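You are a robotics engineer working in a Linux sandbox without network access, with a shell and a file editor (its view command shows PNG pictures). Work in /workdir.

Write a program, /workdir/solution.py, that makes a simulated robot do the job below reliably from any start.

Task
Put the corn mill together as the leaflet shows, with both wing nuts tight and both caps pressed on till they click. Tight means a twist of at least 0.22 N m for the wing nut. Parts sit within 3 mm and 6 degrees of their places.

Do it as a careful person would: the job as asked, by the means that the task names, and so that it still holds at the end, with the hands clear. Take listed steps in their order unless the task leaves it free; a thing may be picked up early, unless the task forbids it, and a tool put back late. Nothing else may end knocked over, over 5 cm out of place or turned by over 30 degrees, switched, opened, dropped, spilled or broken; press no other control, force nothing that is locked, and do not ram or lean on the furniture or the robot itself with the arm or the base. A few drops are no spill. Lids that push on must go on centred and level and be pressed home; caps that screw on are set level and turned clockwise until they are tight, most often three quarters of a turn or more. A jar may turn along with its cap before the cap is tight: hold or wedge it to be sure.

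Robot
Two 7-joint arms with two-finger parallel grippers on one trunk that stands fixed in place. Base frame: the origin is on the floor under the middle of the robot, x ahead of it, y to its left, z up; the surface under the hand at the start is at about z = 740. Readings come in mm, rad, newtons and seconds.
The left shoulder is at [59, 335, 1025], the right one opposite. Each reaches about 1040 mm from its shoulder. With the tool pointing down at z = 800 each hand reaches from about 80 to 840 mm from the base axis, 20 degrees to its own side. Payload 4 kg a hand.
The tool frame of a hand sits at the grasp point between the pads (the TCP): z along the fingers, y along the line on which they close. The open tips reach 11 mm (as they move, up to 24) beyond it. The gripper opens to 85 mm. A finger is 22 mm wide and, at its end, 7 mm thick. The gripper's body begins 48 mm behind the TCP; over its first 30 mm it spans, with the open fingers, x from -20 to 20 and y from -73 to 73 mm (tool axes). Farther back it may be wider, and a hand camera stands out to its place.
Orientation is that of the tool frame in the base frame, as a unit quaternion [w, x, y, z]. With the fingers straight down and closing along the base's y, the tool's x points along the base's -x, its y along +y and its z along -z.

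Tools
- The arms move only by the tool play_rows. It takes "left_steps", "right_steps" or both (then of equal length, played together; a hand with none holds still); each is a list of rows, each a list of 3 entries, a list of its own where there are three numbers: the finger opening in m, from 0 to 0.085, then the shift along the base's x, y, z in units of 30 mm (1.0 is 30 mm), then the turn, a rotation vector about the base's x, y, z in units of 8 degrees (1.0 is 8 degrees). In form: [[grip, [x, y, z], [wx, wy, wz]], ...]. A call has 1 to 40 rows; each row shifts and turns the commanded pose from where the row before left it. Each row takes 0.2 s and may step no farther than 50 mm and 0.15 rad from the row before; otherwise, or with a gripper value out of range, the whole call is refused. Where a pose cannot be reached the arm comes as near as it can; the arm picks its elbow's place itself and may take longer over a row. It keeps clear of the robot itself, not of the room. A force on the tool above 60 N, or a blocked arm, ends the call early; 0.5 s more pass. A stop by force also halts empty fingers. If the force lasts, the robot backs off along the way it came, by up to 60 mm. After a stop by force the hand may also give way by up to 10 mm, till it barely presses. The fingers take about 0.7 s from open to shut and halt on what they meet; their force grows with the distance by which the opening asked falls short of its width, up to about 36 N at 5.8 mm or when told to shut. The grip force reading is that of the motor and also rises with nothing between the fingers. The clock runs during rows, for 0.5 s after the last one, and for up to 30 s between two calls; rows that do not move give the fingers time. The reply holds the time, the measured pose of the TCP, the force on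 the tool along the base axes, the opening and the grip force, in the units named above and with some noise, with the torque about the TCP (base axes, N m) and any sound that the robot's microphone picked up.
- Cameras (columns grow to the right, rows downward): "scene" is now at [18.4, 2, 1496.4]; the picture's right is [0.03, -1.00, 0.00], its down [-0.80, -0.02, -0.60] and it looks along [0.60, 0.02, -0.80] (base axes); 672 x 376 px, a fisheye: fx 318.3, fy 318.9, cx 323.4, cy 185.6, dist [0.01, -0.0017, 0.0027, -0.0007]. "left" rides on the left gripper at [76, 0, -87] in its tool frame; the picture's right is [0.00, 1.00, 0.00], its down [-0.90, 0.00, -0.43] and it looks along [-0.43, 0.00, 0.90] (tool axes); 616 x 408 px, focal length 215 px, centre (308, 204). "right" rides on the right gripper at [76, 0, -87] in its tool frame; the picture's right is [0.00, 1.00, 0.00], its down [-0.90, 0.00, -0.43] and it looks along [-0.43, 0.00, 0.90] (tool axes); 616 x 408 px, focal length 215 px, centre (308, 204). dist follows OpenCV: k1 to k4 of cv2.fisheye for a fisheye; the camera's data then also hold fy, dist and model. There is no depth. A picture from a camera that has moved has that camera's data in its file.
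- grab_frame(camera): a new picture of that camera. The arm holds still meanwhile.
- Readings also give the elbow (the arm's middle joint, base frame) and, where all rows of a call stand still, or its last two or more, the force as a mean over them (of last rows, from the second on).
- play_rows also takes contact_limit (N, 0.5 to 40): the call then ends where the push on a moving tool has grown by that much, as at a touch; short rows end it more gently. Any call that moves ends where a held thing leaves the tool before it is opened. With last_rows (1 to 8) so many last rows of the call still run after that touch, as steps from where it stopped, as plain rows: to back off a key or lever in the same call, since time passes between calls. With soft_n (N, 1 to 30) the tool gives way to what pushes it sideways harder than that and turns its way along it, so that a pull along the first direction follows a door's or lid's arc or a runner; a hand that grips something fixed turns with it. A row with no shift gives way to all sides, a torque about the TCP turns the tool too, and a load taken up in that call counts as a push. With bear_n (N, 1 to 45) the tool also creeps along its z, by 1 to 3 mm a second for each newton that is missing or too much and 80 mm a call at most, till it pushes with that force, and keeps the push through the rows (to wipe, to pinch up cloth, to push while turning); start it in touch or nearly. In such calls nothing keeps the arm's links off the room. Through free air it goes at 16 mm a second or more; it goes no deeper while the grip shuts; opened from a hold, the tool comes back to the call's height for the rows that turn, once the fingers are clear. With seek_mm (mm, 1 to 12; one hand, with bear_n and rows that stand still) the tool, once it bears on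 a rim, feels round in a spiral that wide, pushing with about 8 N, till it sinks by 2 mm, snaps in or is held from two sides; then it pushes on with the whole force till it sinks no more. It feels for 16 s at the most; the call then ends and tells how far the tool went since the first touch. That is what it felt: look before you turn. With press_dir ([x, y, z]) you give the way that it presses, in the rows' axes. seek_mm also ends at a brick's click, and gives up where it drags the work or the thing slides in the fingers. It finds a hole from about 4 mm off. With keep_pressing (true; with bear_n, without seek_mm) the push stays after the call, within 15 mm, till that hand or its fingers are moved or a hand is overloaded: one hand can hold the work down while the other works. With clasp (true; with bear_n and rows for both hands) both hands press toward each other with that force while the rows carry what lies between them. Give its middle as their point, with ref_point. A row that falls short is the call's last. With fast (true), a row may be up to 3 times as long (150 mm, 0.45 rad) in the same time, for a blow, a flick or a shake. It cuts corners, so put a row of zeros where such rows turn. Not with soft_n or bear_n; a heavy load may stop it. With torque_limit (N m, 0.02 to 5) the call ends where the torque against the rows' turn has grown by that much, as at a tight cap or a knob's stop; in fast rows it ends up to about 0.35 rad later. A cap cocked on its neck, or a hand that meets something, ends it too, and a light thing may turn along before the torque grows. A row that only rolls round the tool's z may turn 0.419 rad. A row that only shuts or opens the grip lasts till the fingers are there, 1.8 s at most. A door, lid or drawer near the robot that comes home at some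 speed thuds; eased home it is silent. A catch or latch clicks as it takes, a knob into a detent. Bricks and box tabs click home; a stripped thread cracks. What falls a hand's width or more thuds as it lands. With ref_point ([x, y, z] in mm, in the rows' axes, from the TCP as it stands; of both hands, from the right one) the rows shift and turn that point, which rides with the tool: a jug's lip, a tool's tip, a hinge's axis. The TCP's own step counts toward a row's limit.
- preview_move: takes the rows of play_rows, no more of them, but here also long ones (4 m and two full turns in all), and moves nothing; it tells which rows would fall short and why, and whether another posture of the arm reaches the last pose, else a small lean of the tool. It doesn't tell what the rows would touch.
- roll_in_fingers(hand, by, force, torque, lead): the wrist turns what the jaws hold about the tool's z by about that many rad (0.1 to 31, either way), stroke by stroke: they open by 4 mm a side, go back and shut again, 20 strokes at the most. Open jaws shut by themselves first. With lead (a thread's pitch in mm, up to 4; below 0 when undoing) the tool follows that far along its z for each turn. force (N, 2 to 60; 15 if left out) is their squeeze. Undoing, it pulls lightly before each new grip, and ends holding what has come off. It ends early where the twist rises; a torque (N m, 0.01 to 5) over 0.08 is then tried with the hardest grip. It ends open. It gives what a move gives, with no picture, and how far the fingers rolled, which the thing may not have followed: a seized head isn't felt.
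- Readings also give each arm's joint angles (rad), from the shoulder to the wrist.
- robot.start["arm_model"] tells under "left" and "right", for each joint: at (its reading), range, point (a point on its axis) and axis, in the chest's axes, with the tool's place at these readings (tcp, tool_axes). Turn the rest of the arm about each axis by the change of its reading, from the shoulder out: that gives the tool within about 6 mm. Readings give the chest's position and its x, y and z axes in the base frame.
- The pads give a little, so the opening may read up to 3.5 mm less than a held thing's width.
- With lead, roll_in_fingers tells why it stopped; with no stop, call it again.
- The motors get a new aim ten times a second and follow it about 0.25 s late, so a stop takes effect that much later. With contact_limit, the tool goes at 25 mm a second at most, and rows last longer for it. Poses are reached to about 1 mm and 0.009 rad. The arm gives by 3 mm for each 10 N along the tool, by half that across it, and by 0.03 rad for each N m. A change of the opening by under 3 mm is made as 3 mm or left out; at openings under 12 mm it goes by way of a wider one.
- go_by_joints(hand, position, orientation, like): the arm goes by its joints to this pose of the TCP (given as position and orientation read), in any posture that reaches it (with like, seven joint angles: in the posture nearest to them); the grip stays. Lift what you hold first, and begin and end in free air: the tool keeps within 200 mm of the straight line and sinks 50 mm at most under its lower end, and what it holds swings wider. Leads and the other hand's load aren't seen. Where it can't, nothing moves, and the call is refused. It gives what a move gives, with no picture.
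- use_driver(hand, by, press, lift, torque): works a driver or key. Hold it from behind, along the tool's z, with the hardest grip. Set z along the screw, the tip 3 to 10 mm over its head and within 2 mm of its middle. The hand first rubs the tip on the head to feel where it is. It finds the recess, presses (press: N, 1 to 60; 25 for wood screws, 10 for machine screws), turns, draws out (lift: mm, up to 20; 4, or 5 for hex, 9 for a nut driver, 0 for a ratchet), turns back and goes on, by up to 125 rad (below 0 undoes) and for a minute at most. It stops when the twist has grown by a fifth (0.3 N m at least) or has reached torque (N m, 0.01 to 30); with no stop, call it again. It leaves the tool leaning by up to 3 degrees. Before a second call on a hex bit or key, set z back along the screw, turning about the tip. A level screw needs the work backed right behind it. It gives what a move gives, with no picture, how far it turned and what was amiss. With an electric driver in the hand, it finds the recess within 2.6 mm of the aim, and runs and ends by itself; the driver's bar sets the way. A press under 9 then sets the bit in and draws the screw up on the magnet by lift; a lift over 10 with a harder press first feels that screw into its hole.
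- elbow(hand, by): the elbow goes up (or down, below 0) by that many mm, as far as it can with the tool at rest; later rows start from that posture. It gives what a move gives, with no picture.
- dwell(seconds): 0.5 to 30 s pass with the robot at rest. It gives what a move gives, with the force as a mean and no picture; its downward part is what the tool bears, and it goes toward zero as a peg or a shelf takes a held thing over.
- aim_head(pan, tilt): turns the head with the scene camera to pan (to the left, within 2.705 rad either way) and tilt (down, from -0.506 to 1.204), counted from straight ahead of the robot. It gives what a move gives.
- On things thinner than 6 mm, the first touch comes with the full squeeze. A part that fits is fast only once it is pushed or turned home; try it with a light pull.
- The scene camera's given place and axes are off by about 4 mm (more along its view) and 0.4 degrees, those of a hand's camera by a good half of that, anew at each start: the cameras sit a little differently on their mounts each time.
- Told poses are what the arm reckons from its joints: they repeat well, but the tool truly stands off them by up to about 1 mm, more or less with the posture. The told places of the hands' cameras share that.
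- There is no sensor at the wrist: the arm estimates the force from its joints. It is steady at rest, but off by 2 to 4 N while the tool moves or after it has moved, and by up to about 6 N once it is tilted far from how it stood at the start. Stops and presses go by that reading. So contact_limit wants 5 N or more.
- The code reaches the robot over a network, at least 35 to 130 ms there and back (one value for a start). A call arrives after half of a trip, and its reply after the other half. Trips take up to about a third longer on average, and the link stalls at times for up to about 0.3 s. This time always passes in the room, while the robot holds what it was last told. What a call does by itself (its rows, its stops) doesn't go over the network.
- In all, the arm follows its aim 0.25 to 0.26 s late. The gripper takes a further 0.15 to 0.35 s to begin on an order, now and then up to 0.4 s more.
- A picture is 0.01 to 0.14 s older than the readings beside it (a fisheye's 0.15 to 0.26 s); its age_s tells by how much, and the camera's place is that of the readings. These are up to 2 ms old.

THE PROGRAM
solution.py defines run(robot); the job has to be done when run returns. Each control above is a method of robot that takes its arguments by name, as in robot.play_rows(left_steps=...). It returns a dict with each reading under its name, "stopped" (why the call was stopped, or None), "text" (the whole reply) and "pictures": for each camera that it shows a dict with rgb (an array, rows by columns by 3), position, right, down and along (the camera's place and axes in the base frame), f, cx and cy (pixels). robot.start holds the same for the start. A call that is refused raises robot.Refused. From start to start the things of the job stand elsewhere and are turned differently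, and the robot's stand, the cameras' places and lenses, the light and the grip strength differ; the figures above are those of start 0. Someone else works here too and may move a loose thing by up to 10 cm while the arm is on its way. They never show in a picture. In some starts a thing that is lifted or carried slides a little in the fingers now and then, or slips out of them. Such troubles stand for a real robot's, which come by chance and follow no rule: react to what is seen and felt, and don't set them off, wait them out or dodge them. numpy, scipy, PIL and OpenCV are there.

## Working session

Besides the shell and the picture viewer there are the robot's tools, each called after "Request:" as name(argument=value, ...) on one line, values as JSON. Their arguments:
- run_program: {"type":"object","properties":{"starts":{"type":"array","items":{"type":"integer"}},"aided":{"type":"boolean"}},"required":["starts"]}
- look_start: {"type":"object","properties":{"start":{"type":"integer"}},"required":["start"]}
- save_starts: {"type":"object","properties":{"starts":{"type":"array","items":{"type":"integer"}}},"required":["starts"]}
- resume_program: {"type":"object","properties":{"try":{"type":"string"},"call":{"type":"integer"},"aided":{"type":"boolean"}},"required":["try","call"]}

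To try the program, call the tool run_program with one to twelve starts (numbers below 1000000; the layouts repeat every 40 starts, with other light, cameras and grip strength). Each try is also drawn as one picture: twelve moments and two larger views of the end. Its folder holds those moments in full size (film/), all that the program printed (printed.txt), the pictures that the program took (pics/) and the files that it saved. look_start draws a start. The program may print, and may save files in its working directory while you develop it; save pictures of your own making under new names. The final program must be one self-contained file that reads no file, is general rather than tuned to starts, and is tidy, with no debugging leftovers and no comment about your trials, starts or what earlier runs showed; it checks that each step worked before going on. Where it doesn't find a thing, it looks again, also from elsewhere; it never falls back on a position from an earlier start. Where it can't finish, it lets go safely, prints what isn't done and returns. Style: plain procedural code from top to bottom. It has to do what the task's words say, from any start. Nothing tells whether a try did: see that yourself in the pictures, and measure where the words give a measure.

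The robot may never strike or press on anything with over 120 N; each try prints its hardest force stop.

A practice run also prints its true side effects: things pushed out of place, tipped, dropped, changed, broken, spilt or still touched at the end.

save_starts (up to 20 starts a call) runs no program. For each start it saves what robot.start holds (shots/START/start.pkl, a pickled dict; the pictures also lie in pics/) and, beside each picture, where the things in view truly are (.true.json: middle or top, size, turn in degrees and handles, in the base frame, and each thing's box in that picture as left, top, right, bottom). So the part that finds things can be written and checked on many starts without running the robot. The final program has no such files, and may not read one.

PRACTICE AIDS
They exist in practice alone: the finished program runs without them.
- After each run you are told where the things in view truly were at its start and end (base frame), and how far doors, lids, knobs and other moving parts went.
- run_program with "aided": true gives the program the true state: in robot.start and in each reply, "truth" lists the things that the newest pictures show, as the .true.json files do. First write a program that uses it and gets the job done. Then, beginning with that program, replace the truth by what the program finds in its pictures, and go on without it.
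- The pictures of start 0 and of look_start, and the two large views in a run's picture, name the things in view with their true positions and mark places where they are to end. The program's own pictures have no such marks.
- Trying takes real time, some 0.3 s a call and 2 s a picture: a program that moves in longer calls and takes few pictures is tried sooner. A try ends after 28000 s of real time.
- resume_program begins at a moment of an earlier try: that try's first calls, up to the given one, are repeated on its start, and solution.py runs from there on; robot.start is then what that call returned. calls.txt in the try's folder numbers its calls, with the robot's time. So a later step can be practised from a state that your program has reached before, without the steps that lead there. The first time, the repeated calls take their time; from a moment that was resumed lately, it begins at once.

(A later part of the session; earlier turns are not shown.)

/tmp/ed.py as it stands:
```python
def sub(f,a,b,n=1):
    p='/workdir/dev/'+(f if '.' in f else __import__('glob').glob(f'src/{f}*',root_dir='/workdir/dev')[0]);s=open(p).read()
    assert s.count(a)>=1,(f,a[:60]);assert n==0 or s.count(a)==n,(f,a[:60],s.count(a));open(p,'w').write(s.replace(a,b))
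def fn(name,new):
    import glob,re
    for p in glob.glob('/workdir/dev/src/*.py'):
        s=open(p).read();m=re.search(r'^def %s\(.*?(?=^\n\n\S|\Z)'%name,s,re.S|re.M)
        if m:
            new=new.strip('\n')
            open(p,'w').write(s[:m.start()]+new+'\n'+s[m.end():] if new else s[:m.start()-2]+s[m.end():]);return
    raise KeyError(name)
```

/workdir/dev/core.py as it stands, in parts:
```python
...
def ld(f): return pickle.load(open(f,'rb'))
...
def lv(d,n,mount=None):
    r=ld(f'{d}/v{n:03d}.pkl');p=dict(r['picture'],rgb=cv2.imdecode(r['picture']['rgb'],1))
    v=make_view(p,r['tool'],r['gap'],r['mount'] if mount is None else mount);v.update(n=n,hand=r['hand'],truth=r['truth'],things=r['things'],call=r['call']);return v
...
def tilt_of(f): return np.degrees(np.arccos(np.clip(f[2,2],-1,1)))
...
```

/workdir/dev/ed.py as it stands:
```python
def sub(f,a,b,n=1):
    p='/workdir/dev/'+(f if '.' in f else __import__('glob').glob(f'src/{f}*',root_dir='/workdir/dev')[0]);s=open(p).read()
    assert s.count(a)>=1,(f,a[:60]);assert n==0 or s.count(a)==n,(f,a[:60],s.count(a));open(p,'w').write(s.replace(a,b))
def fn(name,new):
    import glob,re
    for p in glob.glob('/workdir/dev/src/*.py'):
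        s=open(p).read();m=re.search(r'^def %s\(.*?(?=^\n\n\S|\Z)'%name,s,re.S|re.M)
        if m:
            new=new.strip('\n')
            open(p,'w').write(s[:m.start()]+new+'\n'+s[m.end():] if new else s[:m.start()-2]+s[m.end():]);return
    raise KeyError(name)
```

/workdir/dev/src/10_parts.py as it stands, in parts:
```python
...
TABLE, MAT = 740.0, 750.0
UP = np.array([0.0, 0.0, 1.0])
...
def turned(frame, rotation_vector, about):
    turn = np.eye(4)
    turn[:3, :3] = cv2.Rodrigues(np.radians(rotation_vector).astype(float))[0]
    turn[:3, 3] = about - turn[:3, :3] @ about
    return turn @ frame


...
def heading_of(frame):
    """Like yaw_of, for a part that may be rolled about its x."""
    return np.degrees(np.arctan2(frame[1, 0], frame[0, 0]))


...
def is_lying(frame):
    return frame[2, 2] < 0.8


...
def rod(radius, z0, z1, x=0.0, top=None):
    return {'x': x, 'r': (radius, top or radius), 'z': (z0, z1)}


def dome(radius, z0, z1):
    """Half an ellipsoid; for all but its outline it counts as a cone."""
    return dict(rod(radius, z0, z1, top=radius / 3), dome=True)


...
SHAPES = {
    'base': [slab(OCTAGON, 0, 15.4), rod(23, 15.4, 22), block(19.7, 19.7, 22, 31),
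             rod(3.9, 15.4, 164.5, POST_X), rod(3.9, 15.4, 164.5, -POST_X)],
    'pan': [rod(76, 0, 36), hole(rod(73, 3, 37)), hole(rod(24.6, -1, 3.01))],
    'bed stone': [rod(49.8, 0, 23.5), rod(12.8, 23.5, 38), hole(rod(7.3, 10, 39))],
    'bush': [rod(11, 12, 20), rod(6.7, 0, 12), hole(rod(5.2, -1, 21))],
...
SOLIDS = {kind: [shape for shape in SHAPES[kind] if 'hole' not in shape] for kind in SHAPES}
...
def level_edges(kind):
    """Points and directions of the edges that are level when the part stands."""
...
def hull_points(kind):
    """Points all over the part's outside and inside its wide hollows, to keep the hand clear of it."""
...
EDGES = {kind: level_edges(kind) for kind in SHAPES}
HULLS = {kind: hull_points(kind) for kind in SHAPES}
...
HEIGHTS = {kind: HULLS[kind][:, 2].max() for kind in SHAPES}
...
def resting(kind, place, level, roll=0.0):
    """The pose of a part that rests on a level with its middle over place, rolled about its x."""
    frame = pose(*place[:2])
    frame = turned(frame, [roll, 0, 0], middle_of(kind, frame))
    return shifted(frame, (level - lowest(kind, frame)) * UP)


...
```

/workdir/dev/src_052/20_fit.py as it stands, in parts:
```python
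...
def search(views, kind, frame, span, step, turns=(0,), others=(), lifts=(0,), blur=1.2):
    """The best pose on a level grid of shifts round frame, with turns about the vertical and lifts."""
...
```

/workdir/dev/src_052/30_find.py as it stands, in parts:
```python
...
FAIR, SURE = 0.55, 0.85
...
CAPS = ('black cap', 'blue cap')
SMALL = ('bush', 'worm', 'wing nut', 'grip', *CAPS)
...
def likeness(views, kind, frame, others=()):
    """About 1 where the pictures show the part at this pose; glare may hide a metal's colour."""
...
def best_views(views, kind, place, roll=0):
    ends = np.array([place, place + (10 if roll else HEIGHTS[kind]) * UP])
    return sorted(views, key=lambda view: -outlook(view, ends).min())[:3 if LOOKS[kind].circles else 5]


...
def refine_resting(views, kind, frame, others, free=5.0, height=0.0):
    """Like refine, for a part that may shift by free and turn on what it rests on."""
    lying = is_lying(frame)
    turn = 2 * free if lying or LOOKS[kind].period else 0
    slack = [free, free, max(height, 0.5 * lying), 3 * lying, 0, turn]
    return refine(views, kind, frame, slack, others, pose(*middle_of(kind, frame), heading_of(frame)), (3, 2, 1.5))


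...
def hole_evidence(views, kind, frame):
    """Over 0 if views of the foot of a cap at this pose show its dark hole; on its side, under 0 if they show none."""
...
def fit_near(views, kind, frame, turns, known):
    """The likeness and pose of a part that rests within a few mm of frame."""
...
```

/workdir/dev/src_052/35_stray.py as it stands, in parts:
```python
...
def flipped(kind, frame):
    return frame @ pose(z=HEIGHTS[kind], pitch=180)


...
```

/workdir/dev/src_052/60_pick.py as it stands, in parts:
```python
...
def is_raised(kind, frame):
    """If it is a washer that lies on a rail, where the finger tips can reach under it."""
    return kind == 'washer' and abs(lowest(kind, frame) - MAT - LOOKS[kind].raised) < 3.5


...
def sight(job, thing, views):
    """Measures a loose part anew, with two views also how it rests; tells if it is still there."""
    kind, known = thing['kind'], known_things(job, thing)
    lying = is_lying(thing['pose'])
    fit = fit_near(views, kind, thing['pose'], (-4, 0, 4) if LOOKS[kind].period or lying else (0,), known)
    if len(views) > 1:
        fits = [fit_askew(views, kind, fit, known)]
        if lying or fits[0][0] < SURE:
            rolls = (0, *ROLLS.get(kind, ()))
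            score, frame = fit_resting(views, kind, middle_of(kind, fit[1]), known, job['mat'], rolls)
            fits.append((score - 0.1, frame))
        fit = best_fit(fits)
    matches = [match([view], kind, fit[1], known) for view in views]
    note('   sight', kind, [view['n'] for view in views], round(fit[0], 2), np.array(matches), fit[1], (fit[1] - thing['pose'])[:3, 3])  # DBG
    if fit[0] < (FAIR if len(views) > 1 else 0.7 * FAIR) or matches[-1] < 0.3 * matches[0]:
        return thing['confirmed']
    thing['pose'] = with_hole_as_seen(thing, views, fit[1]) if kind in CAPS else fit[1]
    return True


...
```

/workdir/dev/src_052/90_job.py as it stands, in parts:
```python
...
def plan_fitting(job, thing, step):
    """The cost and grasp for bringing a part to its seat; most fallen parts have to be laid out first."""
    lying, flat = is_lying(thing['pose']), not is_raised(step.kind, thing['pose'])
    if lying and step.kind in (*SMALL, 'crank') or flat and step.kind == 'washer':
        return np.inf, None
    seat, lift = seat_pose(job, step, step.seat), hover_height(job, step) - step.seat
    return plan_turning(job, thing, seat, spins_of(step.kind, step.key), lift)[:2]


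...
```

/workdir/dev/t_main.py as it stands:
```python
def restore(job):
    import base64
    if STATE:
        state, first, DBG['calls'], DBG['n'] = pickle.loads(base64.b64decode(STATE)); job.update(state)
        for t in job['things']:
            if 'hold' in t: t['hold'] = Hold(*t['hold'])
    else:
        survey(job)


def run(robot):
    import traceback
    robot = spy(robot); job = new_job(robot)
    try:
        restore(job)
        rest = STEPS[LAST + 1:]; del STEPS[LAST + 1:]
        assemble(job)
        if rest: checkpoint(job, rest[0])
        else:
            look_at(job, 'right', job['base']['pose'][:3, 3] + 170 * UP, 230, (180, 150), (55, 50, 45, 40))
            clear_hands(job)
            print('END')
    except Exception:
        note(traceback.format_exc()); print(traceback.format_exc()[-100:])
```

```bash
cd /workdir/dev; cat > a_.py <<'E'
import sys
exec(open('core.py').read())
import re
k='blue cap'
if sys.argv[1]=='dome':
    SHAPES[k]=SOLIDS[k]=[rod(7.1,0,12.2),dome(7.1,12.2,15)];EDGES[k]=level_edges(k);HULLS[k]=hull_points(k);HEIGHTS[k]=15
for d in sorted(glob.glob('/workdir/runs/0[45]*_start*')):
    if not os.path.exists(d+'/log.txt'): continue
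    log=open(d+'/log.txt').read()
    jobs=[]
    for m in re.finditer(r'sight blue cap \[(\d+), (\d+)\] .*?<(\S+) (\S+) (\S+) yaw (\S+) tilt (\S+)>',log):
        jobs.append(('sight',[int(m[1]),int(m[2])],[float(x) for x in m.groups()[2:]]))
    for what,ns,p in jobs:
        V=[lv(d,n) for n in ns if os.path.exists(f'{d}/v{n:03d}.pkl')]
        if len(V)<2: continue
        place=np.array([p[0],p[1],750.]); level=740 if p[2]<749 or (p[4]>170 and p[2]<760) else 750
        u=fit_near(V,k,resting(k,place,level),(0,),[]); l=fit_near(V,k,resting(k,place,level,90),range(0,360,15),[])
        print(os.path.basename(d),int(p[4]),ns[0],level,'up %.2f t%3.0f'%(u[0],tilt_of(u[1])),'ly %.2f h%4.0f'%(l[0],heading_of(l[1])),'diff %.2f'%(u[0]-l[0]),flush=True)
E
(timeout 560 python3 a_.py old > /tmp/old.txt &  timeout 560 python3 a_.py dome > /tmp/new.txt; wait); paste /tmp/old.txt <(cut -d' ' -f5- /tmp/new.txt) | sed 's/_start/_/' | awk '$NF<0.3 || NR%6==0'
```

```text
045_130 0 215 750 up 1.06 t  0 ly 0.63 h-129 diff 0.43	up 1.23 t  0 ly 0.97 h  74 diff 0.26
045_133 0 256 750 up 0.98 t  0 ly 0.62 h-135 diff 0.37	up 1.16 t  0 ly 0.86 h  61 diff 0.29
045_134 0 191 750 up 0.97 t  0 ly 0.82 h-102 diff 0.15	up 1.19 t  0 ly 0.95 h-178 diff 0.23
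045_136 0 175 750 up 0.96 t  0 ly 0.70 h-151 diff 0.25	up 1.18 t  0 ly 0.84 h -31 diff 0.34
045_20 0 175 750 up 0.78 t  0 ly 0.60 h  16 diff 0.18	up 0.99 t  0 ly 0.76 h  29 diff 0.23
045_23 90 175 740 up 0.56 t  0 ly 0.73 h -90 diff -0.16	up 0.26 t179 ly 0.86 h -92 diff -0.60
045_23 90 177 740 up 0.55 t  0 ly 0.69 h -89 diff -0.15	up 0.71 t  0 ly 0.86 h -91 diff -0.15
045_24 0 179 750 up 1.10 t  0 ly 0.80 h -77 diff 0.30	up 1.34 t  0 ly 0.96 h 137 diff 0.38
045_25 0 186 750 up 1.06 t  0 ly 0.77 h 176 diff 0.29	up 1.22 t  0 ly 0.99 h  75 diff 0.23
048_161 0 179 740 up 1.05 t  0 ly 0.45 h  59 diff 0.60	up 0.99 t  0 ly 0.81 h  81 diff 0.18
048_163 178 177 740 up 1.02 t179 ly 0.55 h -74 diff 0.47	up 1.01 t180 ly 0.75 h -89 diff 0.26
048_163 0 188 750 up 0.59 t  0 ly 0.76 h  89 diff -0.17	up 0.81 t  0 ly 1.00 h   2 diff -0.18
048_163 96 191 750 up 0.44 t  0 ly 0.73 h  94 diff -0.29	up 0.72 t  0 ly 0.95 h   5 diff -0.23
048_163 101 193 750 up 0.54 t  0 ly 0.79 h-176 diff -0.26	up 0.80 t  0 ly 0.90 h-177 diff -0.09
048_163 0 197 750 up 0.71 t  0 ly 0.92 h -90 diff -0.21	up 0.87 t  0 ly 1.11 h -90 diff -0.24
048_163 0 199 750 up 0.51 t  0 ly 0.79 h  78 diff -0.29	up 0.80 t  0 ly 0.82 h  89 diff -0.01
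048_163 0 202 750 up 0.62 t  0 ly 0.88 h -90 diff -0.26	up 0.92 t  0 ly 1.02 h  91 diff -0.09
048_163 0 220 750 up 0.63 t  0 ly 0.86 h -75 diff -0.23	up 0.78 t  0 ly 1.09 h -74 diff -0.31
048_163 87 258 750 up 0.67 t  0 ly 1.01 h  58 diff -0.34	up 0.82 t  0 ly 1.13 h  59 diff -0.31
048_163 0 262 750 up 0.95 t  0 ly 0.67 h  77 diff 0.27	up 1.13 t  0 ly 0.82 h  -4 diff 0.31
048_164 0 245 750 up 0.89 t  0 ly 0.69 h-118 diff 0.20	up 1.17 t  0 ly 0.92 h-165 diff 0.24
048_166 0 195 750 up 0.94 t  0 ly 0.71 h  58 diff 0.23	up 1.23 t  0 ly 0.98 h 106 diff 0.25
048_171 0 177 750 up 0.90 t  0 ly 0.52 h 105 diff 0.38	up 1.13 t  0 ly 0.89 h -89 diff 0.24
048_172 0 167 750 up 0.73 t  0 ly 0.63 h-168 diff 0.10	up 0.90 t  0 ly 0.79 h -61 diff 0.12
048_172 0 175 750 up 0.77 t  0 ly 0.53 h  14 diff 0.23	up 0.89 t  0 ly 0.71 h -88 diff 0.18
048_181 0 208 750 up 1.03 t  0 ly 0.80 h-103 diff 0.24	up 1.28 t  0 ly 0.99 h-180 diff 0.29
049_29 0 166 750 up 1.18 t  0 ly 0.75 h   3 diff 0.42	up 1.28 t  0 ly 0.94 h   3 diff 0.35
049_30 0 168 750 up 1.02 t  0 ly 0.70 h  59 diff 0.32	up 1.24 t  0 ly 0.95 h  59 diff 0.29
049_31 0 175 750 up 0.98 t  0 ly 0.76 h -58 diff 0.22	up 1.26 t  0 ly 1.04 h 120 diff 0.21
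049_32 0 224 750 up 0.99 t  0 ly 0.70 h-122 diff 0.29	up 1.18 t  0 ly 0.96 h  74 diff 0.22
049_35 0 166 750 up 0.87 t  0 ly 0.69 h  87 diff 0.18	up 1.06 t  0 ly 0.85 h 152 diff 0.20
049_36 0 185 740 up 0.67 t  0 ly 0.58 h 161 diff 0.09	up 0.84 t  0 ly 0.64 h-108 diff 0.20
051_203 178 186 740 up 1.10 t180 ly 0.54 h-120 diff 0.56	up 1.08 t180 ly 0.81 h -89 diff 0.27
051_203 89 190 750 up 0.70 t  0 ly 0.94 h-179 diff -0.24	up 0.97 t  0 ly 1.19 h-178 diff -0.22
051_203 87 192 750 up 0.56 t179 ly 0.96 h-179 diff -0.40	up 0.96 t  0 ly 1.19 h-177 diff -0.23
051_211 0 166 750 up 0.90 t  0 ly 0.73 h 134 diff 0.17	up 1.04 t179 ly 0.95 h-121 diff 0.09
051_218 0 171 750 up 1.13 t  0 ly 0.67 h 105 diff 0.45	up 1.28 t  0 ly 0.86 h -16 diff 0.42
051_223 90 179 740 up 0.73 t  0 ly 0.81 h -90 diff -0.08	up 0.90 t  0 ly 1.00 h -92 diff -0.10
051_38 0 168 750 up 0.95 t  0 ly 0.74 h-152 diff 0.21	up 1.16 t  0 ly 0.90 h-149 diff 0.26
051_67 0 179 750 up 0.99 t  0 ly 0.76 h  75 diff 0.23	up 1.21 t  0 ly 0.88 h 121 diff 0.33
```

```bash
cd /workdir/dev; cat > b_.py <<'E'
from ed import *
sub('60', "        if lying or fits[0][0] < SURE:", "        if lying or kind in CAPS or fits[0][0] < SURE:")
sub('90', '''    """The cost and grasp for bringing a part to its seat; most fallen parts have to be laid out first."""
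    lying, flat = is_lying(thing['pose']), not is_raised(step.kind, thing['pose'])
    if lying and step.kind in (*SMALL, 'crank') or flat and step.kind == 'washer':
''', '''    """The cost and grasp for bringing a part to its seat.

    Most fallen parts have to be laid out first. So has a black cap beside the mat,
    since only on the bright mat does it show plainly how it rests.
    """
    lying, flat = is_lying(thing['pose']), not is_raised(step.kind, thing['pose'])
    dim = step.kind == 'black cap' and thing['pose'][2, 3] < MAT - 4
    if dim or lying and step.kind in (*SMALL, 'crank') or flat and step.kind == 'washer':
''')
E
python3 b_.py; cat build.py; ls ../runs/045_start25/ck1[567]*; python3 build.py from=/workdir/runs/045_start25:16 last=17
```

```text
# build.py final | build.py [last=N] [from=RUN:TAG] [extra.py ...]
import sys,glob,base64,pickle
src=''.join(open(f).read() for f in sorted(glob.glob('/workdir/dev/src/*.py')))
opt=dict(a.split('=') for a in sys.argv[1:] if '=' in a);extra=[a for a in sys.argv[1:] if a.endswith('.py')] or ['/workdir/dev/t_main.py']
if sys.argv[1:]==['final']:
    src=''.join(l for l in src.splitlines(True) if not l.rstrip().endswith('# DBG'))
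else:
    state=None
    if 'from' in opt:
        r,t=opt['from'].split(':');d=glob.glob(f'/workdir/runs/{r}')[0];raw=open(f'{d}/ck{t}.pkl','rb').read();state=base64.b64encode(raw);print('resume',d.split('/')[-1],'call',pickle.loads(raw)[2])
    src+=open('/workdir/dev/dbg.py').read()+f'\n\nSTATE={state!r}\nLAST={opt.get("last",99)}\nMOST={opt.get("most",1500)}\n'+''.join('\n\n'+open(f).read() for f in extra)
compile(src,'s','exec');open('/workdir/solution.py','w').write(src);print(src.count('\n'),'lines')
../runs/045_start25/ck15.pkl
../runs/045_start25/ck15h.pkl
../runs/045_start25/ck16.pkl
../runs/045_start25/ck16h.pkl
../runs/045_start25/ck17.pkl
../runs/045_start25/ck17h.pklTraceback (most recent call last):
  File "/workdir/dev/build.py", line 10, in <module>
    r,t=opt['from'].split(':');d=glob.glob(f'/workdir/runs/{r}')[0];raw=open(f'{d}/ck{t}.pkl','rb').read();state=base64.b64encode(raw);print('resume',d.split('/')[-1],'call',pickle.loads(raw)[2])
                                 ~~~~~~~~~~~~~~~~~~~~~~~~~~~~~~~^^^
IndexError: list index out of range
```

```bash
cd /workdir/dev; cat t_main.py; python3 build.py from=045_start25:16 last=17
```

```text
def restore(job):
    import base64
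    if STATE:
        state, first, DBG['calls'], DBG['n'] = pickle.loads(base64.b64decode(STATE)); job.update(state)
        for t in job['things']:
            if 'hold' in t: t['hold'] = Hold(*t['hold'])
    else:
        survey(job)


def run(robot):
    import traceback
    robot = spy(robot); job = new_job(robot)
    try:
        restore(job)
        rest = STEPS[LAST + 1:]; del STEPS[LAST + 1:]
        assemble(job)
        if rest: checkpoint(job, rest[0])
        else:
            look_at(job, 'right', job['base']['pose'][:3, 3] + 170 * UP, 230, (180, 150), (55, 50, 45, 40))
            clear_hands(job)
            print('END')
    except Exception:
        note(traceback.format_exc()); print(traceback.format_exc()[-100:])
resume 045_start25 call 620
2878 lines
```

Request:
resume_program(try="045_start25", call=620)

```text
start 25: the program ran to its end; ended at 1328 s after 85 calls; force stops 0; side effects: none; picture: runs/053_start25/film.png
truly, at the start (base frame, mm): corn mill base middle [532.0, -30.0, 832.0], turned -93.0 degrees; masa pan middle [607.0, 326.0, 768.0], turned 17.0 degrees; furrowed bed stone middle [578.0, 166.0, 769.0], turned -93.0 degrees; bronze bush middle [433.0, 72.0, 760.0], turned 172.0 degrees; bronze bush middle [423.0, 10.0, 760.0], turned -93.0 degrees; steel spindle middle [574.0, -202.0, 822.0], turned -93.0 degrees; runner stone middle [357.0, 374.0, 769.0], turned -49.0 degrees; feed worm middle [421.0, -45.0, 765.0], turned -93.0 degrees; corn hopper middle [420.0, 166.0, 780.0], turned -93.0 degrees; spacer tube middle [571.0, -262.0, 811.0], turned -93.0 degrees; spacer tube middle [569.0, -316.0, 811.0], turned -93.0 degrees; bridge bar middle [361.0, -42.0, 762.0], turned -93.0 degrees;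 washer middle [353.0, -222.0, 758.0], turned -93.0 degrees; washer middle [351.0, -272.0, 758.0], turned -93.0 degrees; crank arm middle [490.0, -281.0, 788.0], turned -93.0 degrees; wooden crank grip middle [445.0, -282.0, 772.0], turned 65.0 degrees
truly, at the end (base frame, mm): corn mill base middle [532.0, -30.0, 832.0], turned -93.0 degrees; masa pan middle [533.0, -30.0, 784.0], turned 21.0 degrees; furrowed bed stone middle [532.0, -30.0, 793.0], turned -89.0 degrees; bronze bush middle [531.0, -30.0, 810.0], turned -171.0 degrees; bronze bush middle [531.0, -29.0, 896.0], turned -92.0 degrees; steel spindle middle [531.0, -30.0, 870.0], turned -91.0 degrees; runner stone middle [531.0, -30.0, 817.0], turned 179.0 degrees; feed worm middle [531.0, -29.0, 852.0], turned -107.0 degrees; corn hopper middle [532.0, -30.0, 852.0], turned -122.0 degrees; spacer tube middle [536.0, 68.0, 827.0], turned -105.0 degrees; spacer tube middle [528.0, -128.0, 827.0], turned -90.0 degrees; bridge bar middle [531.0, -30.0, 893.0], turned -93.0 degrees; washer middle [527.0, -127.0, 899.0], turned -107.0 degrees; washer middle [536.0, 69.0, 899.0], turned -131.0 degrees; crank arm middle [531.0, -47.0, 948.0], turned -91.0 degrees; wooden crank grip middle [530.0, -119.0, 954.0], turned 66.0 degrees
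```

```bash
cd /workdir/dev; W=170 ./sl 053_start25 '.' 50
```

```text
== step 16 black cap call 620 t 0
   plan black cap 6.996 (right 20.8 162.4 -10 0 40.8) <372.3 -22.8 750.0 yaw -30.0>
   sight black cap [150] 0.85 [0.66] <678.2 -49.6 740.0 yaw 0.0> [0.34 0.22 0. ]
   sight black cap [150, 151] 0.76 [0.66 0.51] <678.0 -49.7 740.0 yaw 0.0> [-0.19 -0.09 0. ]
    #626 1201 r cont=9 [677.7 -49.8 768. ] yaw 162.2 F [ 1.4 -0.1 2.4] Tz 0.02 gap 40.8 | 
   gripped black cap 152 22.8 moved [-1.2 -0.03 -0. ] held [-6.78 0.51 27.04] 0.28
   load 153 slide 2 gain 0.01 
    #632 1212 r cont=9 [374.2 -24.5 777.3] yaw 132.3 F [ 1.5 -1.6 2.9] Tz -0.12 gap 22.8 | 
   plan black cap 3.517 (right 20.8 342.4 10 0 40.8) <531.6 -29.3 932.0 yaw -32.7>
   sight black cap [154] 1.03 [0.8] <377.1 -24.6 750.0 yaw -30.0> [ 4.82 -1.89 0. ]
   sight black cap [154, 155] 0.99 [0.92 0.77] <380.9 -27.0 760.2 yaw -112.5 tilt 89.3> [ 3.74 -2.39 10.18]
   plan black cap 8.138 (right 20.8 90 45 0 40.8) <377.7 97.1 750.0 yaw 90.0>
   sight black cap [156] 1.14 [0.89] <380.5 -26.9 760.2 yaw -114.2 tilt 89.6> [-0.34 0.16 0. ]
   sight black cap [156, 157] 1.11 [0.89 0.84] <380.3 -27.0 760.4 yaw -114.2 tilt 89.3> [-0.24 -0.08 0.18]
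    #646 1235 r cont=9 [360.6 -18.7 775.8] yaw -24.2 F [ 0.7 0.6 -1.6] Tz 0.02 gap 40.5 | 
   gripped black cap 158 20.7 moved [ 0.45 -0.46 0.86] held [-5.17 0.26 25.9 ] 0.65
   load 159 slide 2 gain 0.01 
    #653 1250 r cont=9 [362.7 96.9 775.1] yaw 179.9 F [ 2.9 -0.7 -1.5] Tz 0.1 gap 20.7 | STOP13 force
   plan black cap 2.968 (right 20.8 27.43 0 0 40.8) <531.6 -29.3 932.0 yaw 87.3>
   sight black cap [160] 1.21 [0.94] <378.9 97.5 750.0 yaw 90.0> [1.16 0.38 0. ]
   sight black cap [160, 161] 1.11 [0.94 0.78] <378.9 97.5 750.0 yaw 90.0> [0.01 0.03 0. ]
    #661 1263 r cont=9 [378.1 97.9 776.9] yaw 117.6 F [ 1. -1.5 0.3] Tz -0.04 gap 41.1 | 
   gripped black cap 162 20.7 moved [-0.28 -0.14 0. ] held [ 0.32 0.31 26.8 ] 0.7
== step 16h black cap call 664 t 1266
   load 163 slide 0.5 gain 0 
    #668 1274 r cont=9 [532. -28.1 960.3] yaw 75.0 F [1.2 0.6 2.2] Tz -0.13 gap 20.7 | STOP13 force
   lower 182 -> 183.5 [0.28 0.44]
   load 164 slide -0.5 gain 0 
   home 165 0.8431
    #676 1283 r cont=8 [531.6 -28. 974.3] yaw 122.9 F [1.7 0.8 0.1] Tz -0.04 gap 0 | STOP9 force
    #677 1285 r bear=10 [531.7 -27.9 973.9] yaw 122.9 F [ 1.2 -2.7 9.9] Tz -0.01 gap 0 | 
   pressed 10 [ 0.6 -0.15 0.22]
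    #678 1287 r bear=15 [532. -27.9 973.8] yaw 122.9 F [ 0.5 -3.3 14.2] Tz -0.01 gap 0 | 
   pressed 15 [ 0.9 -0.15 0.12]
    #679 1289 r bear=20 [531.8 -28.3 972.8] yaw 122.9 F [ 0.5 -2.7 20. ] Tz 0 gap 0 | heard: snap
   pressed 20 [ 0.7 -0.55 -0.88]
== step 17 grip call 681 t 1292
   plan grip 3.023 (right 24 192.4 10 0 44) <528.9 -118.9 932.0 yaw -2.5>
   sight grip [168] 1.12 [0.76] <445.5 -281.8 750.0 yaw 0.0> [ 0.21 -0.11 0. ]
   sight grip [168, 169] 1.08 [0.75 0.72] <445.8 -282.1 750.0 yaw 0.0> [ 0.27 -0.31 0. ]
    #691 1309 r cont=9 [ 445.4 -282.7 794.7] yaw -167.6 F [ 2.4 -0.5 2.1] Tz -0.22 gap 44.1 | 
   gripped grip 170 23.7 moved [ 0.11 -0.63 0. ] held [ 7.91 0.13 44.1 ] 0.44
== step 17h grip call 694 t 1313
   load 172 slide 0.5 gain 0 
    #700 1325 r cont=9 [ 529.7 -119. 975. ] yaw -165.0 F [ 0.8 -0.7 0.7] Tz -0.07 gap 23.7 | STOP30 force
   lower 182 -> 180.2 [ 1.13 -0.27]
   load 173 slide 0.5 gain 0 
   home 174 0.9919
== step 18 blue cap call 705 t 1328
```

```bash
cd /workdir/dev; cat > a_.py <<'E'
import sys
exec(open('core.py').read())
import re
k=sys.argv[1]
for d in sorted(glob.glob('/workdir/runs/0[45]*_start*')):
    if not os.path.exists(d+'/log.txt') or '046_' in d: continue
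    log=open(d+'/log.txt').read()
    jobs=[]
    m=re.search(r'found '+k+r' \S+ <(\S+) (\S+) (\S+) yaw (\S+) tilt (\S+)>',log)
    if m: jobs.append(('survey',list(range(16)),[float(x) for x in m.groups()]))
    for m in re.finditer(r'sight '+k+r' \[(\d+), (\d+)\] .*?<(\S+) (\S+) (\S+) yaw (\S+) tilt (\S+)>',log):
        jobs.append(('sight',[int(m[1]),int(m[2])],[float(x) for x in m.groups()[2:]]))
    for what,ns,p in jobs:
        V=[lv(d,n) for n in ns if os.path.exists(f'{d}/v{n:03d}.pkl')]
        if len(V)<2: continue
        if what=='survey':
            ms={}
            for n in range(17,80):
                if os.path.exists(f'{d}/v{n:03d}.pkl') and len(ms)<2:
                    r=ld(f'{d}/v{n:03d}.pkl'); ms[r['hand']]=r['mount']
            V=[lv(d,v['n'],ms.get(v['hand'])) for v in V]
        place=np.array([p[0],p[1],750.]); level=740 if p[2]<749 or (p[4]>170 and p[2]<760) else 750
        if what=='survey': V=best_views(V,k,place)
        out=[]
        for roll,turns in ((0,(0,)),(90,range(0,360,15))):
            f=refine_resting(V,k,search(V,k,resting(k,place,level,roll),8,2,turns,[]),[]); g=refine_resting(V,k,flipped(k,f),[])
            out.append([(likeness(V,k,e),hole_evidence(V,k,e),heading_of(e)) for e in (f,g)])
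        i=int(max(o[0] for o in out[1])>max(o[0] for o in out[0]))
        (a,ha,ya),(b,hb,yb)=out[i]
        print(os.path.basename(d).replace('_start','_'),what,ns[0],level,'UL'[i],'like %.2f %.2f hole %.2f %.2f'%(a,b,ha,hb),'head %4.0f'%ya,'other %.2f'%max(o[0] for o in out[1-i]),'DISAGREE'*int((a>b)!=(ha>=hb)),flush=True)
E
(timeout 570 python3 a_.py 'black cap' > /tmp/old.txt &  timeout 570 python3 a_.py 'blue cap' > /tmp/new.txt; wait); wc -l /tmp/old.txt /tmp/new.txt; grep "DIS\| 740 \| L " /tmp/old.txt; echo;  grep "DIS\| 740 \| L " /tmp/new.txt
```

```text
  123 /tmp/old.txt
  109 /tmp/new.txt
  232 total
045_122 survey 0 750 U like 0.92 0.77 hole 0.00 0.13 head    0 other 0.64 DISAGREE
045_130 sight 194 750 L like 1.09 1.00 hole 0.00 -0.30 head    0 other 0.80 
045_136 survey 0 740 U like 0.94 1.08 hole 0.00 0.60 head    0 other 0.73 
045_136 sight 150 740 U like 0.89 0.96 hole 0.00 0.15 head    0 other 0.94 
045_136 sight 154 750 L like 1.09 0.90 hole 0.00 -0.29 head -178 other 0.87 
045_22 survey 0 740 U like 0.96 0.91 hole 0.00 0.60 head    0 other 0.93 DISAGREE
045_22 sight 201 740 U like 0.43 0.58 hole 0.00 0.07 head    0 other 0.50 
045_22 sight 228 740 U like 0.60 0.66 hole 0.00 0.01 head    0 other 0.56 
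045_22 sight 232 750 L like 1.11 0.89 hole 0.00 -0.09 head  179 other 0.75 
045_25 survey 0 740 L like 1.16 0.80 hole 0.00 0.00 head  -86 other 1.05 
045_25 sight 150 740 L like 0.99 0.73 hole 0.00 -0.10 head   94 other 0.95 
045_25 sight 152 740 U like 0.78 0.66 hole 0.00 0.00 head    0 other 0.76 
045_25 sight 163 750 L like 1.03 0.93 hole 0.00 0.00 head    0 other 0.76 
045_25 sight 165 750 L like 1.21 0.90 hole 0.00 -0.30 head  179 other 0.92 
049_32 survey 0 740 L like 0.79 0.62 hole 0.00 0.19 head   87 other 0.76 DISAGREE
049_32 sight 184 740 U like 0.47 0.51 hole 0.00 0.00 head    0 other 0.47 DISAGREE
049_32 sight 192 740 U like 0.45 0.52 hole 0.00 0.00 head    0 other 0.48 DISAGREE
049_32 sight 196 750 L like 1.21 0.98 hole 0.00 -0.25 head -178 other 0.89 
049_33 survey 0 740 U like 0.86 0.85 hole 0.00 0.60 head    0 other 0.80 DISAGREE
049_33 sight 149 740 U like 0.45 0.51 hole 0.00 0.00 head    0 other 0.49 DISAGREE
049_33 sight 176 740 U like 0.53 0.52 hole 0.00 0.00 head    0 other 0.51 
049_33 sight 180 750 L like 1.21 1.04 hole 0.00 -0.24 head  179 other 0.88 
051_211 survey 0 750 U like 0.83 0.90 hole 0.00 0.00 head    0 other 0.76 DISAGREE
051_72 survey 0 740 U like 0.82 0.83 hole 0.00 0.60 head    0 other 0.82 
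051_72 sight 151 740 L like 0.42 0.32 hole 0.00 -0.29 head  153 other 0.41 
051_72 sight 162 740 U like 0.50 0.49 hole 0.00 0.00 head    0 other 0.48 
051_72 sight 166 750 L like 1.14 0.95 hole 0.00 -0.30 head  180 other 0.79 
053_25 sight 150 740 L like 0.83 0.54 hole 0.00 0.00 head   93 other 0.76 
053_25 sight 154 750 L like 1.09 0.91 hole 0.00 -0.20 head -114 other 0.84 
053_25 sight 156 750 L like 1.10 0.95 hole 0.00 -0.30 head -115 other 0.77 

045_133 survey 0 750 U like 0.93 0.94 hole 0.00 0.00 head    0 other 0.82 DISAGREE
045_134 sight 191 750 U like 0.97 1.11 hole 0.00 0.00 head    0 other 0.82 DISAGREE
045_135 survey 0 750 U like 1.05 1.07 hole 0.00 0.00 head    0 other 0.90 DISAGREE
045_135 sight 166 750 U like 0.93 0.94 hole 0.00 0.00 head    0 other 0.71 DISAGREE
045_136 sight 175 750 U like 0.96 0.96 hole 0.00 0.00 head    0 other 0.70 DISAGREE
045_20 sight 175 750 U like 0.78 0.89 hole 0.00 0.00 head    0 other 0.60 DISAGREE
045_23 survey 0 740 L like 0.90 0.67 hole 0.00 0.00 head  -93 other 0.85 
045_23 sight 175 740 L like 0.73 0.61 hole 0.00 -0.15 head  -90 other 0.56 
045_23 sight 177 740 L like 0.69 0.51 hole 0.00 -0.25 head  -89 other 0.55 
045_24 sight 179 750 U like 1.10 1.18 hole 0.00 0.00 head    0 other 0.80 DISAGREE
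048_161 survey 0 740 U like 0.97 1.06 hole 0.00 0.00 head    0 other 0.89 DISAGREE
048_161 sight 179 740 U like 1.05 0.89 hole 0.00 0.00 head    0 other 0.61 
048_163 survey 0 740 U like 1.02 1.15 hole 0.00 0.60 head    0 other 0.80 
048_163 sight 177 740 U like 0.71 1.02 hole 0.00 0.20 head    0 other 0.55 
048_163 sight 188 750 L like 0.76 0.75 hole 0.00 0.00 head   89 other 0.59 
048_163 sight 191 750 U like 0.44 0.74 hole 0.00 0.00 head    0 other 0.73 DISAGREE
048_163 sight 193 750 L like 0.79 0.83 hole 0.00 0.00 head -176 other 0.79 DISAGREE
048_163 sight 197 750 L like 0.92 0.83 hole 0.00 0.00 head  -90 other 0.82 
048_163 sight 199 750 L like 0.79 0.77 hole 0.00 0.00 head   78 other 0.70 
048_163 sight 202 750 L like 0.88 0.93 hole 0.00 0.00 head  -90 other 0.78 DISAGREE
048_163 sight 220 750 L like 0.86 0.62 hole 0.00 -0.11 head  -75 other 0.67 
048_163 sight 258 750 L like 1.01 0.71 hole 0.00 -0.30 head   58 other 0.67 
048_163 sight 262 750 U like 0.95 0.96 hole 0.00 0.00 head    0 other 0.67 DISAGREE
048_164 survey 0 750 U like 0.92 1.02 hole 0.00 0.00 head    0 other 0.75 DISAGREE
048_166 survey 0 750 U like 1.03 1.07 hole 0.00 0.00 head    0 other 0.77 DISAGREE
048_166 sight 195 750 U like 0.94 0.99 hole 0.00 0.00 head    0 other 0.71 DISAGREE
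048_168 sight 176 750 U like 1.06 1.18 hole 0.00 0.00 head    0 other 0.81 DISAGREE
048_181 sight 208 750 U like 1.03 1.17 hole 0.00 0.00 head    0 other 0.80 DISAGREE
049_31 survey 0 750 U like 0.76 0.79 hole 0.00 0.00 head    0 other 0.71 DISAGREE
049_31 sight 175 750 U like 0.98 1.05 hole 0.00 0.00 head    0 other 0.78 DISAGREE
049_33 survey 0 750 U like 1.09 1.10 hole 0.00 0.00 head    0 other 0.81 DISAGREE
049_34 sight 171 750 U like 1.03 1.06 hole 0.00 0.00 head    0 other 0.66 DISAGREE
049_35 sight 166 750 U like 0.87 0.91 hole 0.00 0.00 head    0 other 0.69 DISAGREE
049_36 survey 0 740 U like 1.10 1.13 hole 0.00 0.00 head    0 other 0.80 DISAGREE
049_36 sight 185 740 U like 0.67 0.83 hole 0.00 0.00 head    0 other 0.58 DISAGREE
049_37 survey 0 750 U like 1.02 1.09 hole 0.00 0.00 head    0 other 0.83 DISAGREE
049_37 sight 170 750 U like 1.12 1.12 hole 0.00 0.00 head    0 other 0.66 DISAGREE
051_200 survey 0 750 U like 1.09 1.13 hole 0.00 0.00 head    0 other 0.87 DISAGREE
051_200 sight 177 750 U like 1.08 1.22 hole 0.00 0.00 head    0 other 0.78 DISAGREE
051_203 survey 0 740 U like 1.06 1.17 hole 0.00 0.60 head    0 other 0.81 
051_203 sight 186 740 U like 0.70 1.10 hole 0.00 0.20 head    0 other 0.71 
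051_203 sight 190 750 L like 0.94 0.80 hole 0.00 -0.30 head -179 other 0.70 
051_203 sight 192 750 L like 0.96 0.79 hole 0.00 -0.30 head -179 other 0.63 
051_206 survey 0 750 U like 1.07 1.08 hole 0.00 0.00 head    0 other 0.81 DISAGREE
051_211 survey 0 750 U like 0.94 1.12 hole 0.00 0.00 head    0 other 0.77 DISAGREE
051_211 sight 166 750 U like 0.90 0.96 hole 0.00 0.00 head    0 other 0.73 DISAGREE
051_218 survey 0 750 U like 1.12 1.12 hole 0.00 0.00 head    0 other 0.81 DISAGREE
051_223 survey 0 740 L like 0.89 0.67 hole 0.00 0.00 head  -91 other 0.81 
051_223 sight 179 740 L like 0.81 0.75 hole 0.00 -0.24 head  -90 other 0.73 
051_38 survey 0 750 U like 1.09 1.13 hole 0.00 0.00 head    0 other 0.93 DISAGREE
051_38 sight 168 750 U like 0.95 1.06 hole 0.00 0.00 head    0 other 0.74 DISAGREE
051_39 survey 0 750 U like 0.80 0.79 hole 0.00 0.09 head    0 other 0.63 DISAGREE
051_39 sight 167 750 U like 0.97 1.04 hole 0.00 0.00 head    0 other 0.65 DISAGREE
051_66 survey 0 750 U like 0.98 1.09 hole 0.00 0.00 head    0 other 0.81 DISAGREE
051_67 survey 0 750 U like 1.10 1.13 hole 0.00 0.00 head    0 other 0.79 DISAGREE
051_67 sight 179 750 U like 0.99 1.00 hole 0.00 0.00 head    0 other 0.76 DISAGREE
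051_72 survey 0 750 U like 1.09 1.10 hole 0.00 0.00 head    0 other 0.78 DISAGREE
```

```bash
cd /workdir/dev; sed "s/        rest = STEPS/        things_of(job,'black cap')[0]['pose']=turned(resting('black cap',(678,-50),740,90),-87*UP,np.array([678,-50,740.]))\n        rest = STEPS/" t_main.py > t_x.py; python3 - <<'E'
exec(open('core.py').read())
f=turned(resting('black cap',(678,-50),740,90),-87*UP,np.array([678,-50,740.]));print(f)
E
python3 build.py from=045_start25:16 last=16 t_x.py
```

```text
[[  0.05   0.    -1.   685.99]
 [ -1.     0.    -0.05 -49.58]
 [  0.     1.     0.   750.  ]
 [  0.     0.     0.     1.  ]]
resume 045_start25 call 620
2879 lines
```

Request:
resume_program(try="045_start25", call=620)

```text
start 25: the program ran to its end; ended at 1309 s after 73 calls; force stops 0; side effects: none; picture: runs/054_start25/film.png
truly, at the start (base frame, mm): corn mill base middle [532.0, -30.0, 832.0], turned -93.0 degrees; masa pan middle [607.0, 326.0, 768.0], turned 17.0 degrees; furrowed bed stone middle [578.0, 166.0, 769.0], turned -93.0 degrees; bronze bush middle [433.0, 72.0, 760.0], turned 172.0 degrees; bronze bush middle [423.0, 10.0, 760.0], turned -93.0 degrees; steel spindle middle [574.0, -202.0, 822.0], turned -93.0 degrees; runner stone middle [357.0, 374.0, 769.0], turned -49.0 degrees; feed worm middle [421.0, -45.0, 765.0], turned -93.0 degrees; corn hopper middle [420.0, 166.0, 780.0], turned -93.0 degrees; spacer tube middle [571.0, -262.0, 811.0], turned -93.0 degrees; spacer tube middle [569.0, -316.0, 811.0], turned -93.0 degrees; bridge bar middle [361.0, -42.0, 762.0], turned -93.0 degrees; washer middle [353.0, -222.0, 758.0], turned -93.0 degrees; washer middle [351.0, -272.0, 758.0], turned -93.0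 degrees; crank arm middle [490.0, -281.0, 788.0], turned -93.0 degrees; wooden crank grip middle [445.0, -282.0, 772.0], turned 65.0 degrees
truly, at the end (base frame, mm): corn mill base middle [532.0, -30.0, 832.0], turned -93.0 degrees; masa pan middle [533.0, -30.0, 784.0], turned 21.0 degrees; furrowed bed stone middle [532.0, -30.0, 793.0], turned -89.0 degrees; bronze bush middle [531.0, -30.0, 896.0], turned -91.0 degrees; runner stone middle [531.0, -30.0, 817.0], turned 179.0 degrees; feed worm middle [531.0, -29.0, 852.0], turned -107.0 degrees; corn hopper middle [532.0, -30.0, 852.0], turned -122.0 degrees; spacer tube middle [536.0, 68.0, 827.0], turned -105.0 degrees; spacer tube middle [528.0, -128.0, 827.0], turned -90.0 degrees; bridge bar middle [531.0, -30.0, 893.0], turned -93.0 degrees; crank arm middle [531.0, -47.0, 948.0], turned -91.0 degrees; wooden crank grip middle [445.0, -282.0, 772.0], turned 65.0 degrees; wing nut middle [536.0, 68.0, 909.0], turned -72.0 degrees; wing nut middle [527.0, -127.0, 909.0], turned -101.0 degrees; black spindle cap middle [531.0, -29.0, 941.0], turned -171.0 degrees; cream drying board middle [472.0, -27.0, 753.0], turned -93.0 degrees
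```

```bash
cd /workdir/dev; W=170 ./sl 054_start25 '.' 50
```

```text
== step 16 black cap call 620 t 0
   plan black cap 7.177 (right 20.8 270 -10 0 40.8) <372.3 -30.8 760.0 yaw 180.0 tilt 90.0>
   sight black cap [150] 0.75 [0.58] <685.4 -49.1 750.0 yaw -80.9 tilt 90.2> [-0.64 0.49 0.02]
   sight black cap [150, 151] 0.65 [0.71 0.45] <677.6 -50.3 740.0 yaw 0.0> [ -7.77 -1.17 -10.02]
   plan black cap 6.993 (right 20.8 177.4 0 0 40.8) <372.3 -22.8 750.0 yaw -60.0>
   sight black cap [152] 0.97 [0.76] <677.4 -49.8 740.0 yaw 0.0> [-0.22 0.48 0. ]
   sight black cap [152, 153] 0.91 [0.74 0.68] <676.9 -49.9 740.0 yaw 0.0> [-0.46 -0.11 0. ]
    #630 1208 r cont=9 [677.7 -49.5 767.5] yaw 177.4 F [-0.1 1.2 2. ] Tz -0.11 gap 40.8 | 
   gripped black cap 154 20.7 moved [-0.32 -0.34 -0. ] held [-0.64 0.46 27.2 ] 0.33
   load 155 slide -0.5 gain 0 
    #636 1220 r cont=9 [373. -22.5 777.1] yaw 117.5 F [0.6 0. 2.7] Tz 0.1 gap 20.7 | 
   plan black cap 3.517 (right 20.8 192.4 -10 0 40.8) <531.6 -29.3 932.0 yaw -62.7>
   sight black cap [156] 0.85 [0.66] <374.2 -24.1 750.0 yaw -60.0> [ 1.89 -1.34 0. ]
   sight black cap [156, 157] 0.96 [0.79 0.7 ] <372.5 -22.7 751.6 yaw -60.1 tilt 12.5> [-1.74 1.43 1.56]
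   plan black cap 4.1 (right 20.8 1.482 0 0 40.8) <531.6 -29.3 932.0 yaw -62.7>
   sight black cap [158] 0.7 [0.55] <374.7 -25.1 751.6 yaw -60.1 tilt 12.5> [ 2.2 -2.43 0. ]
   sight black cap [158, 159] 0.99 [0.8 0.74] <374.2 -25.4 753.0 yaw -59.6 tilt 1.2> [-0.43 -0.33 1.42]
   plan black cap 3.441 (right 20.8 372.1 10 0 40.8) <531.6 -29.3 932.0 yaw -62.7>
   sight black cap [160] 1.04 [0.82] <373.4 -25.4 753.0 yaw -59.6 tilt 1.2> [-0.82 -0.01 0. ]
   sight black cap [160, 161] 0.96 [0.86 0.79] <377.3 -31.3 760.5 yaw -152.8 tilt 90.2> [ 3.88 -5.82 7.56]
   plan black cap 7.881 (right 20.8 90 38 0 40.8) <377.7 97.1 750.0 yaw 90.0>
   sight black cap [162] 1.18 [0.92] <377.3 -31.2 760.4 yaw -153.8 tilt 90.0> [-0.02 0.02 -0.1 ]
   sight black cap [162, 163] 1.2 [0.92 0.95] <377.0 -31.1 760.6 yaw -151.7 tilt 88.9> [-0.27 0.17 0.12]
    #658 1253 r cont=9 [367.5 -13. 777.5] yaw -61.6 F [ 0.1 1.2 -0.4] Tz 0.09 gap 41.1 | 
   gripped black cap 164 20.7 moved [ 0.27 -0.1 -0.02] held [-5.83 -0.02 26.21] 0.55
   load 165 slide 1.5 gain 0 
    #665 1268 r cont=9 [361.2 97.6 774. ] yaw -180.0 F [ 0.1 3.1 -3.3] Tz -0.1 gap 20.7 | STOP13 force
   plan black cap 2.968 (right 20.8 27.43 0 0 40.8) <531.6 -29.3 932.0 yaw 87.3>
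   sight black cap [166] 1.21 [0.94] <378.5 97.3 750.0 yaw 90.0> [0.79 0.19 0. ]
   sight black cap [166, 167] 1.09 [0.94 0.76] <378.4 97.4 750.0 yaw 90.0> [-0.14 0.05 0. ]
    #673 1281 r cont=9 [377.8 96.9 776.1] yaw 117.6 F [1.7 1.8 0.6] Tz 0.04 gap 40.5 | 
   gripped black cap 168 20.7 moved [-0.22 0.04 0. ] held [-0.37 0.2 26.8 ] 0.71
== step 16h black cap call 676 t 1284
   load 169 slide 0 gain 0 
    #680 1291 r cont=9 [532.2 -28.9 960. ] yaw 105.0 F [2.2 0.9 0.8] Tz -0.04 gap 20.7 | STOP13 force
   lower 182 -> 183.2 [0.32 0.55]
   load 170 slide -1.5 gain 0 
   home 171 0.9481
    #688 1300 r cont=8 [532.1 -28.5 974.4] yaw 122.4 F [ 0.5 0.7 -0.5] Tz -0.13 gap 0 | STOP9 force
    #689 1302 r bear=10 [532.3 -28.1 974. ] yaw 122.4 F [-0.6 -1.3 10.4] Tz -0.16 gap 0 | 
   pressed 10 [0.52 0.22 0.32]
    #690 1304 r bear=15 [532.9 -28.3 973.6] yaw 122.4 F [-1.7 -1.3 14.6] Tz -0.16 gap 0 | 
   pressed 15 [ 1.12 0.02 -0.08]
    #691 1306 r bear=20 [533. -28.3 972.6] yaw 122.8 F [-2.1 -3.7 20. ] Tz -0.19 gap 0 | heard: snap
   pressed 20 [ 1.22 0.02 -1.08]
== step 17 grip call 693 t 1309
```

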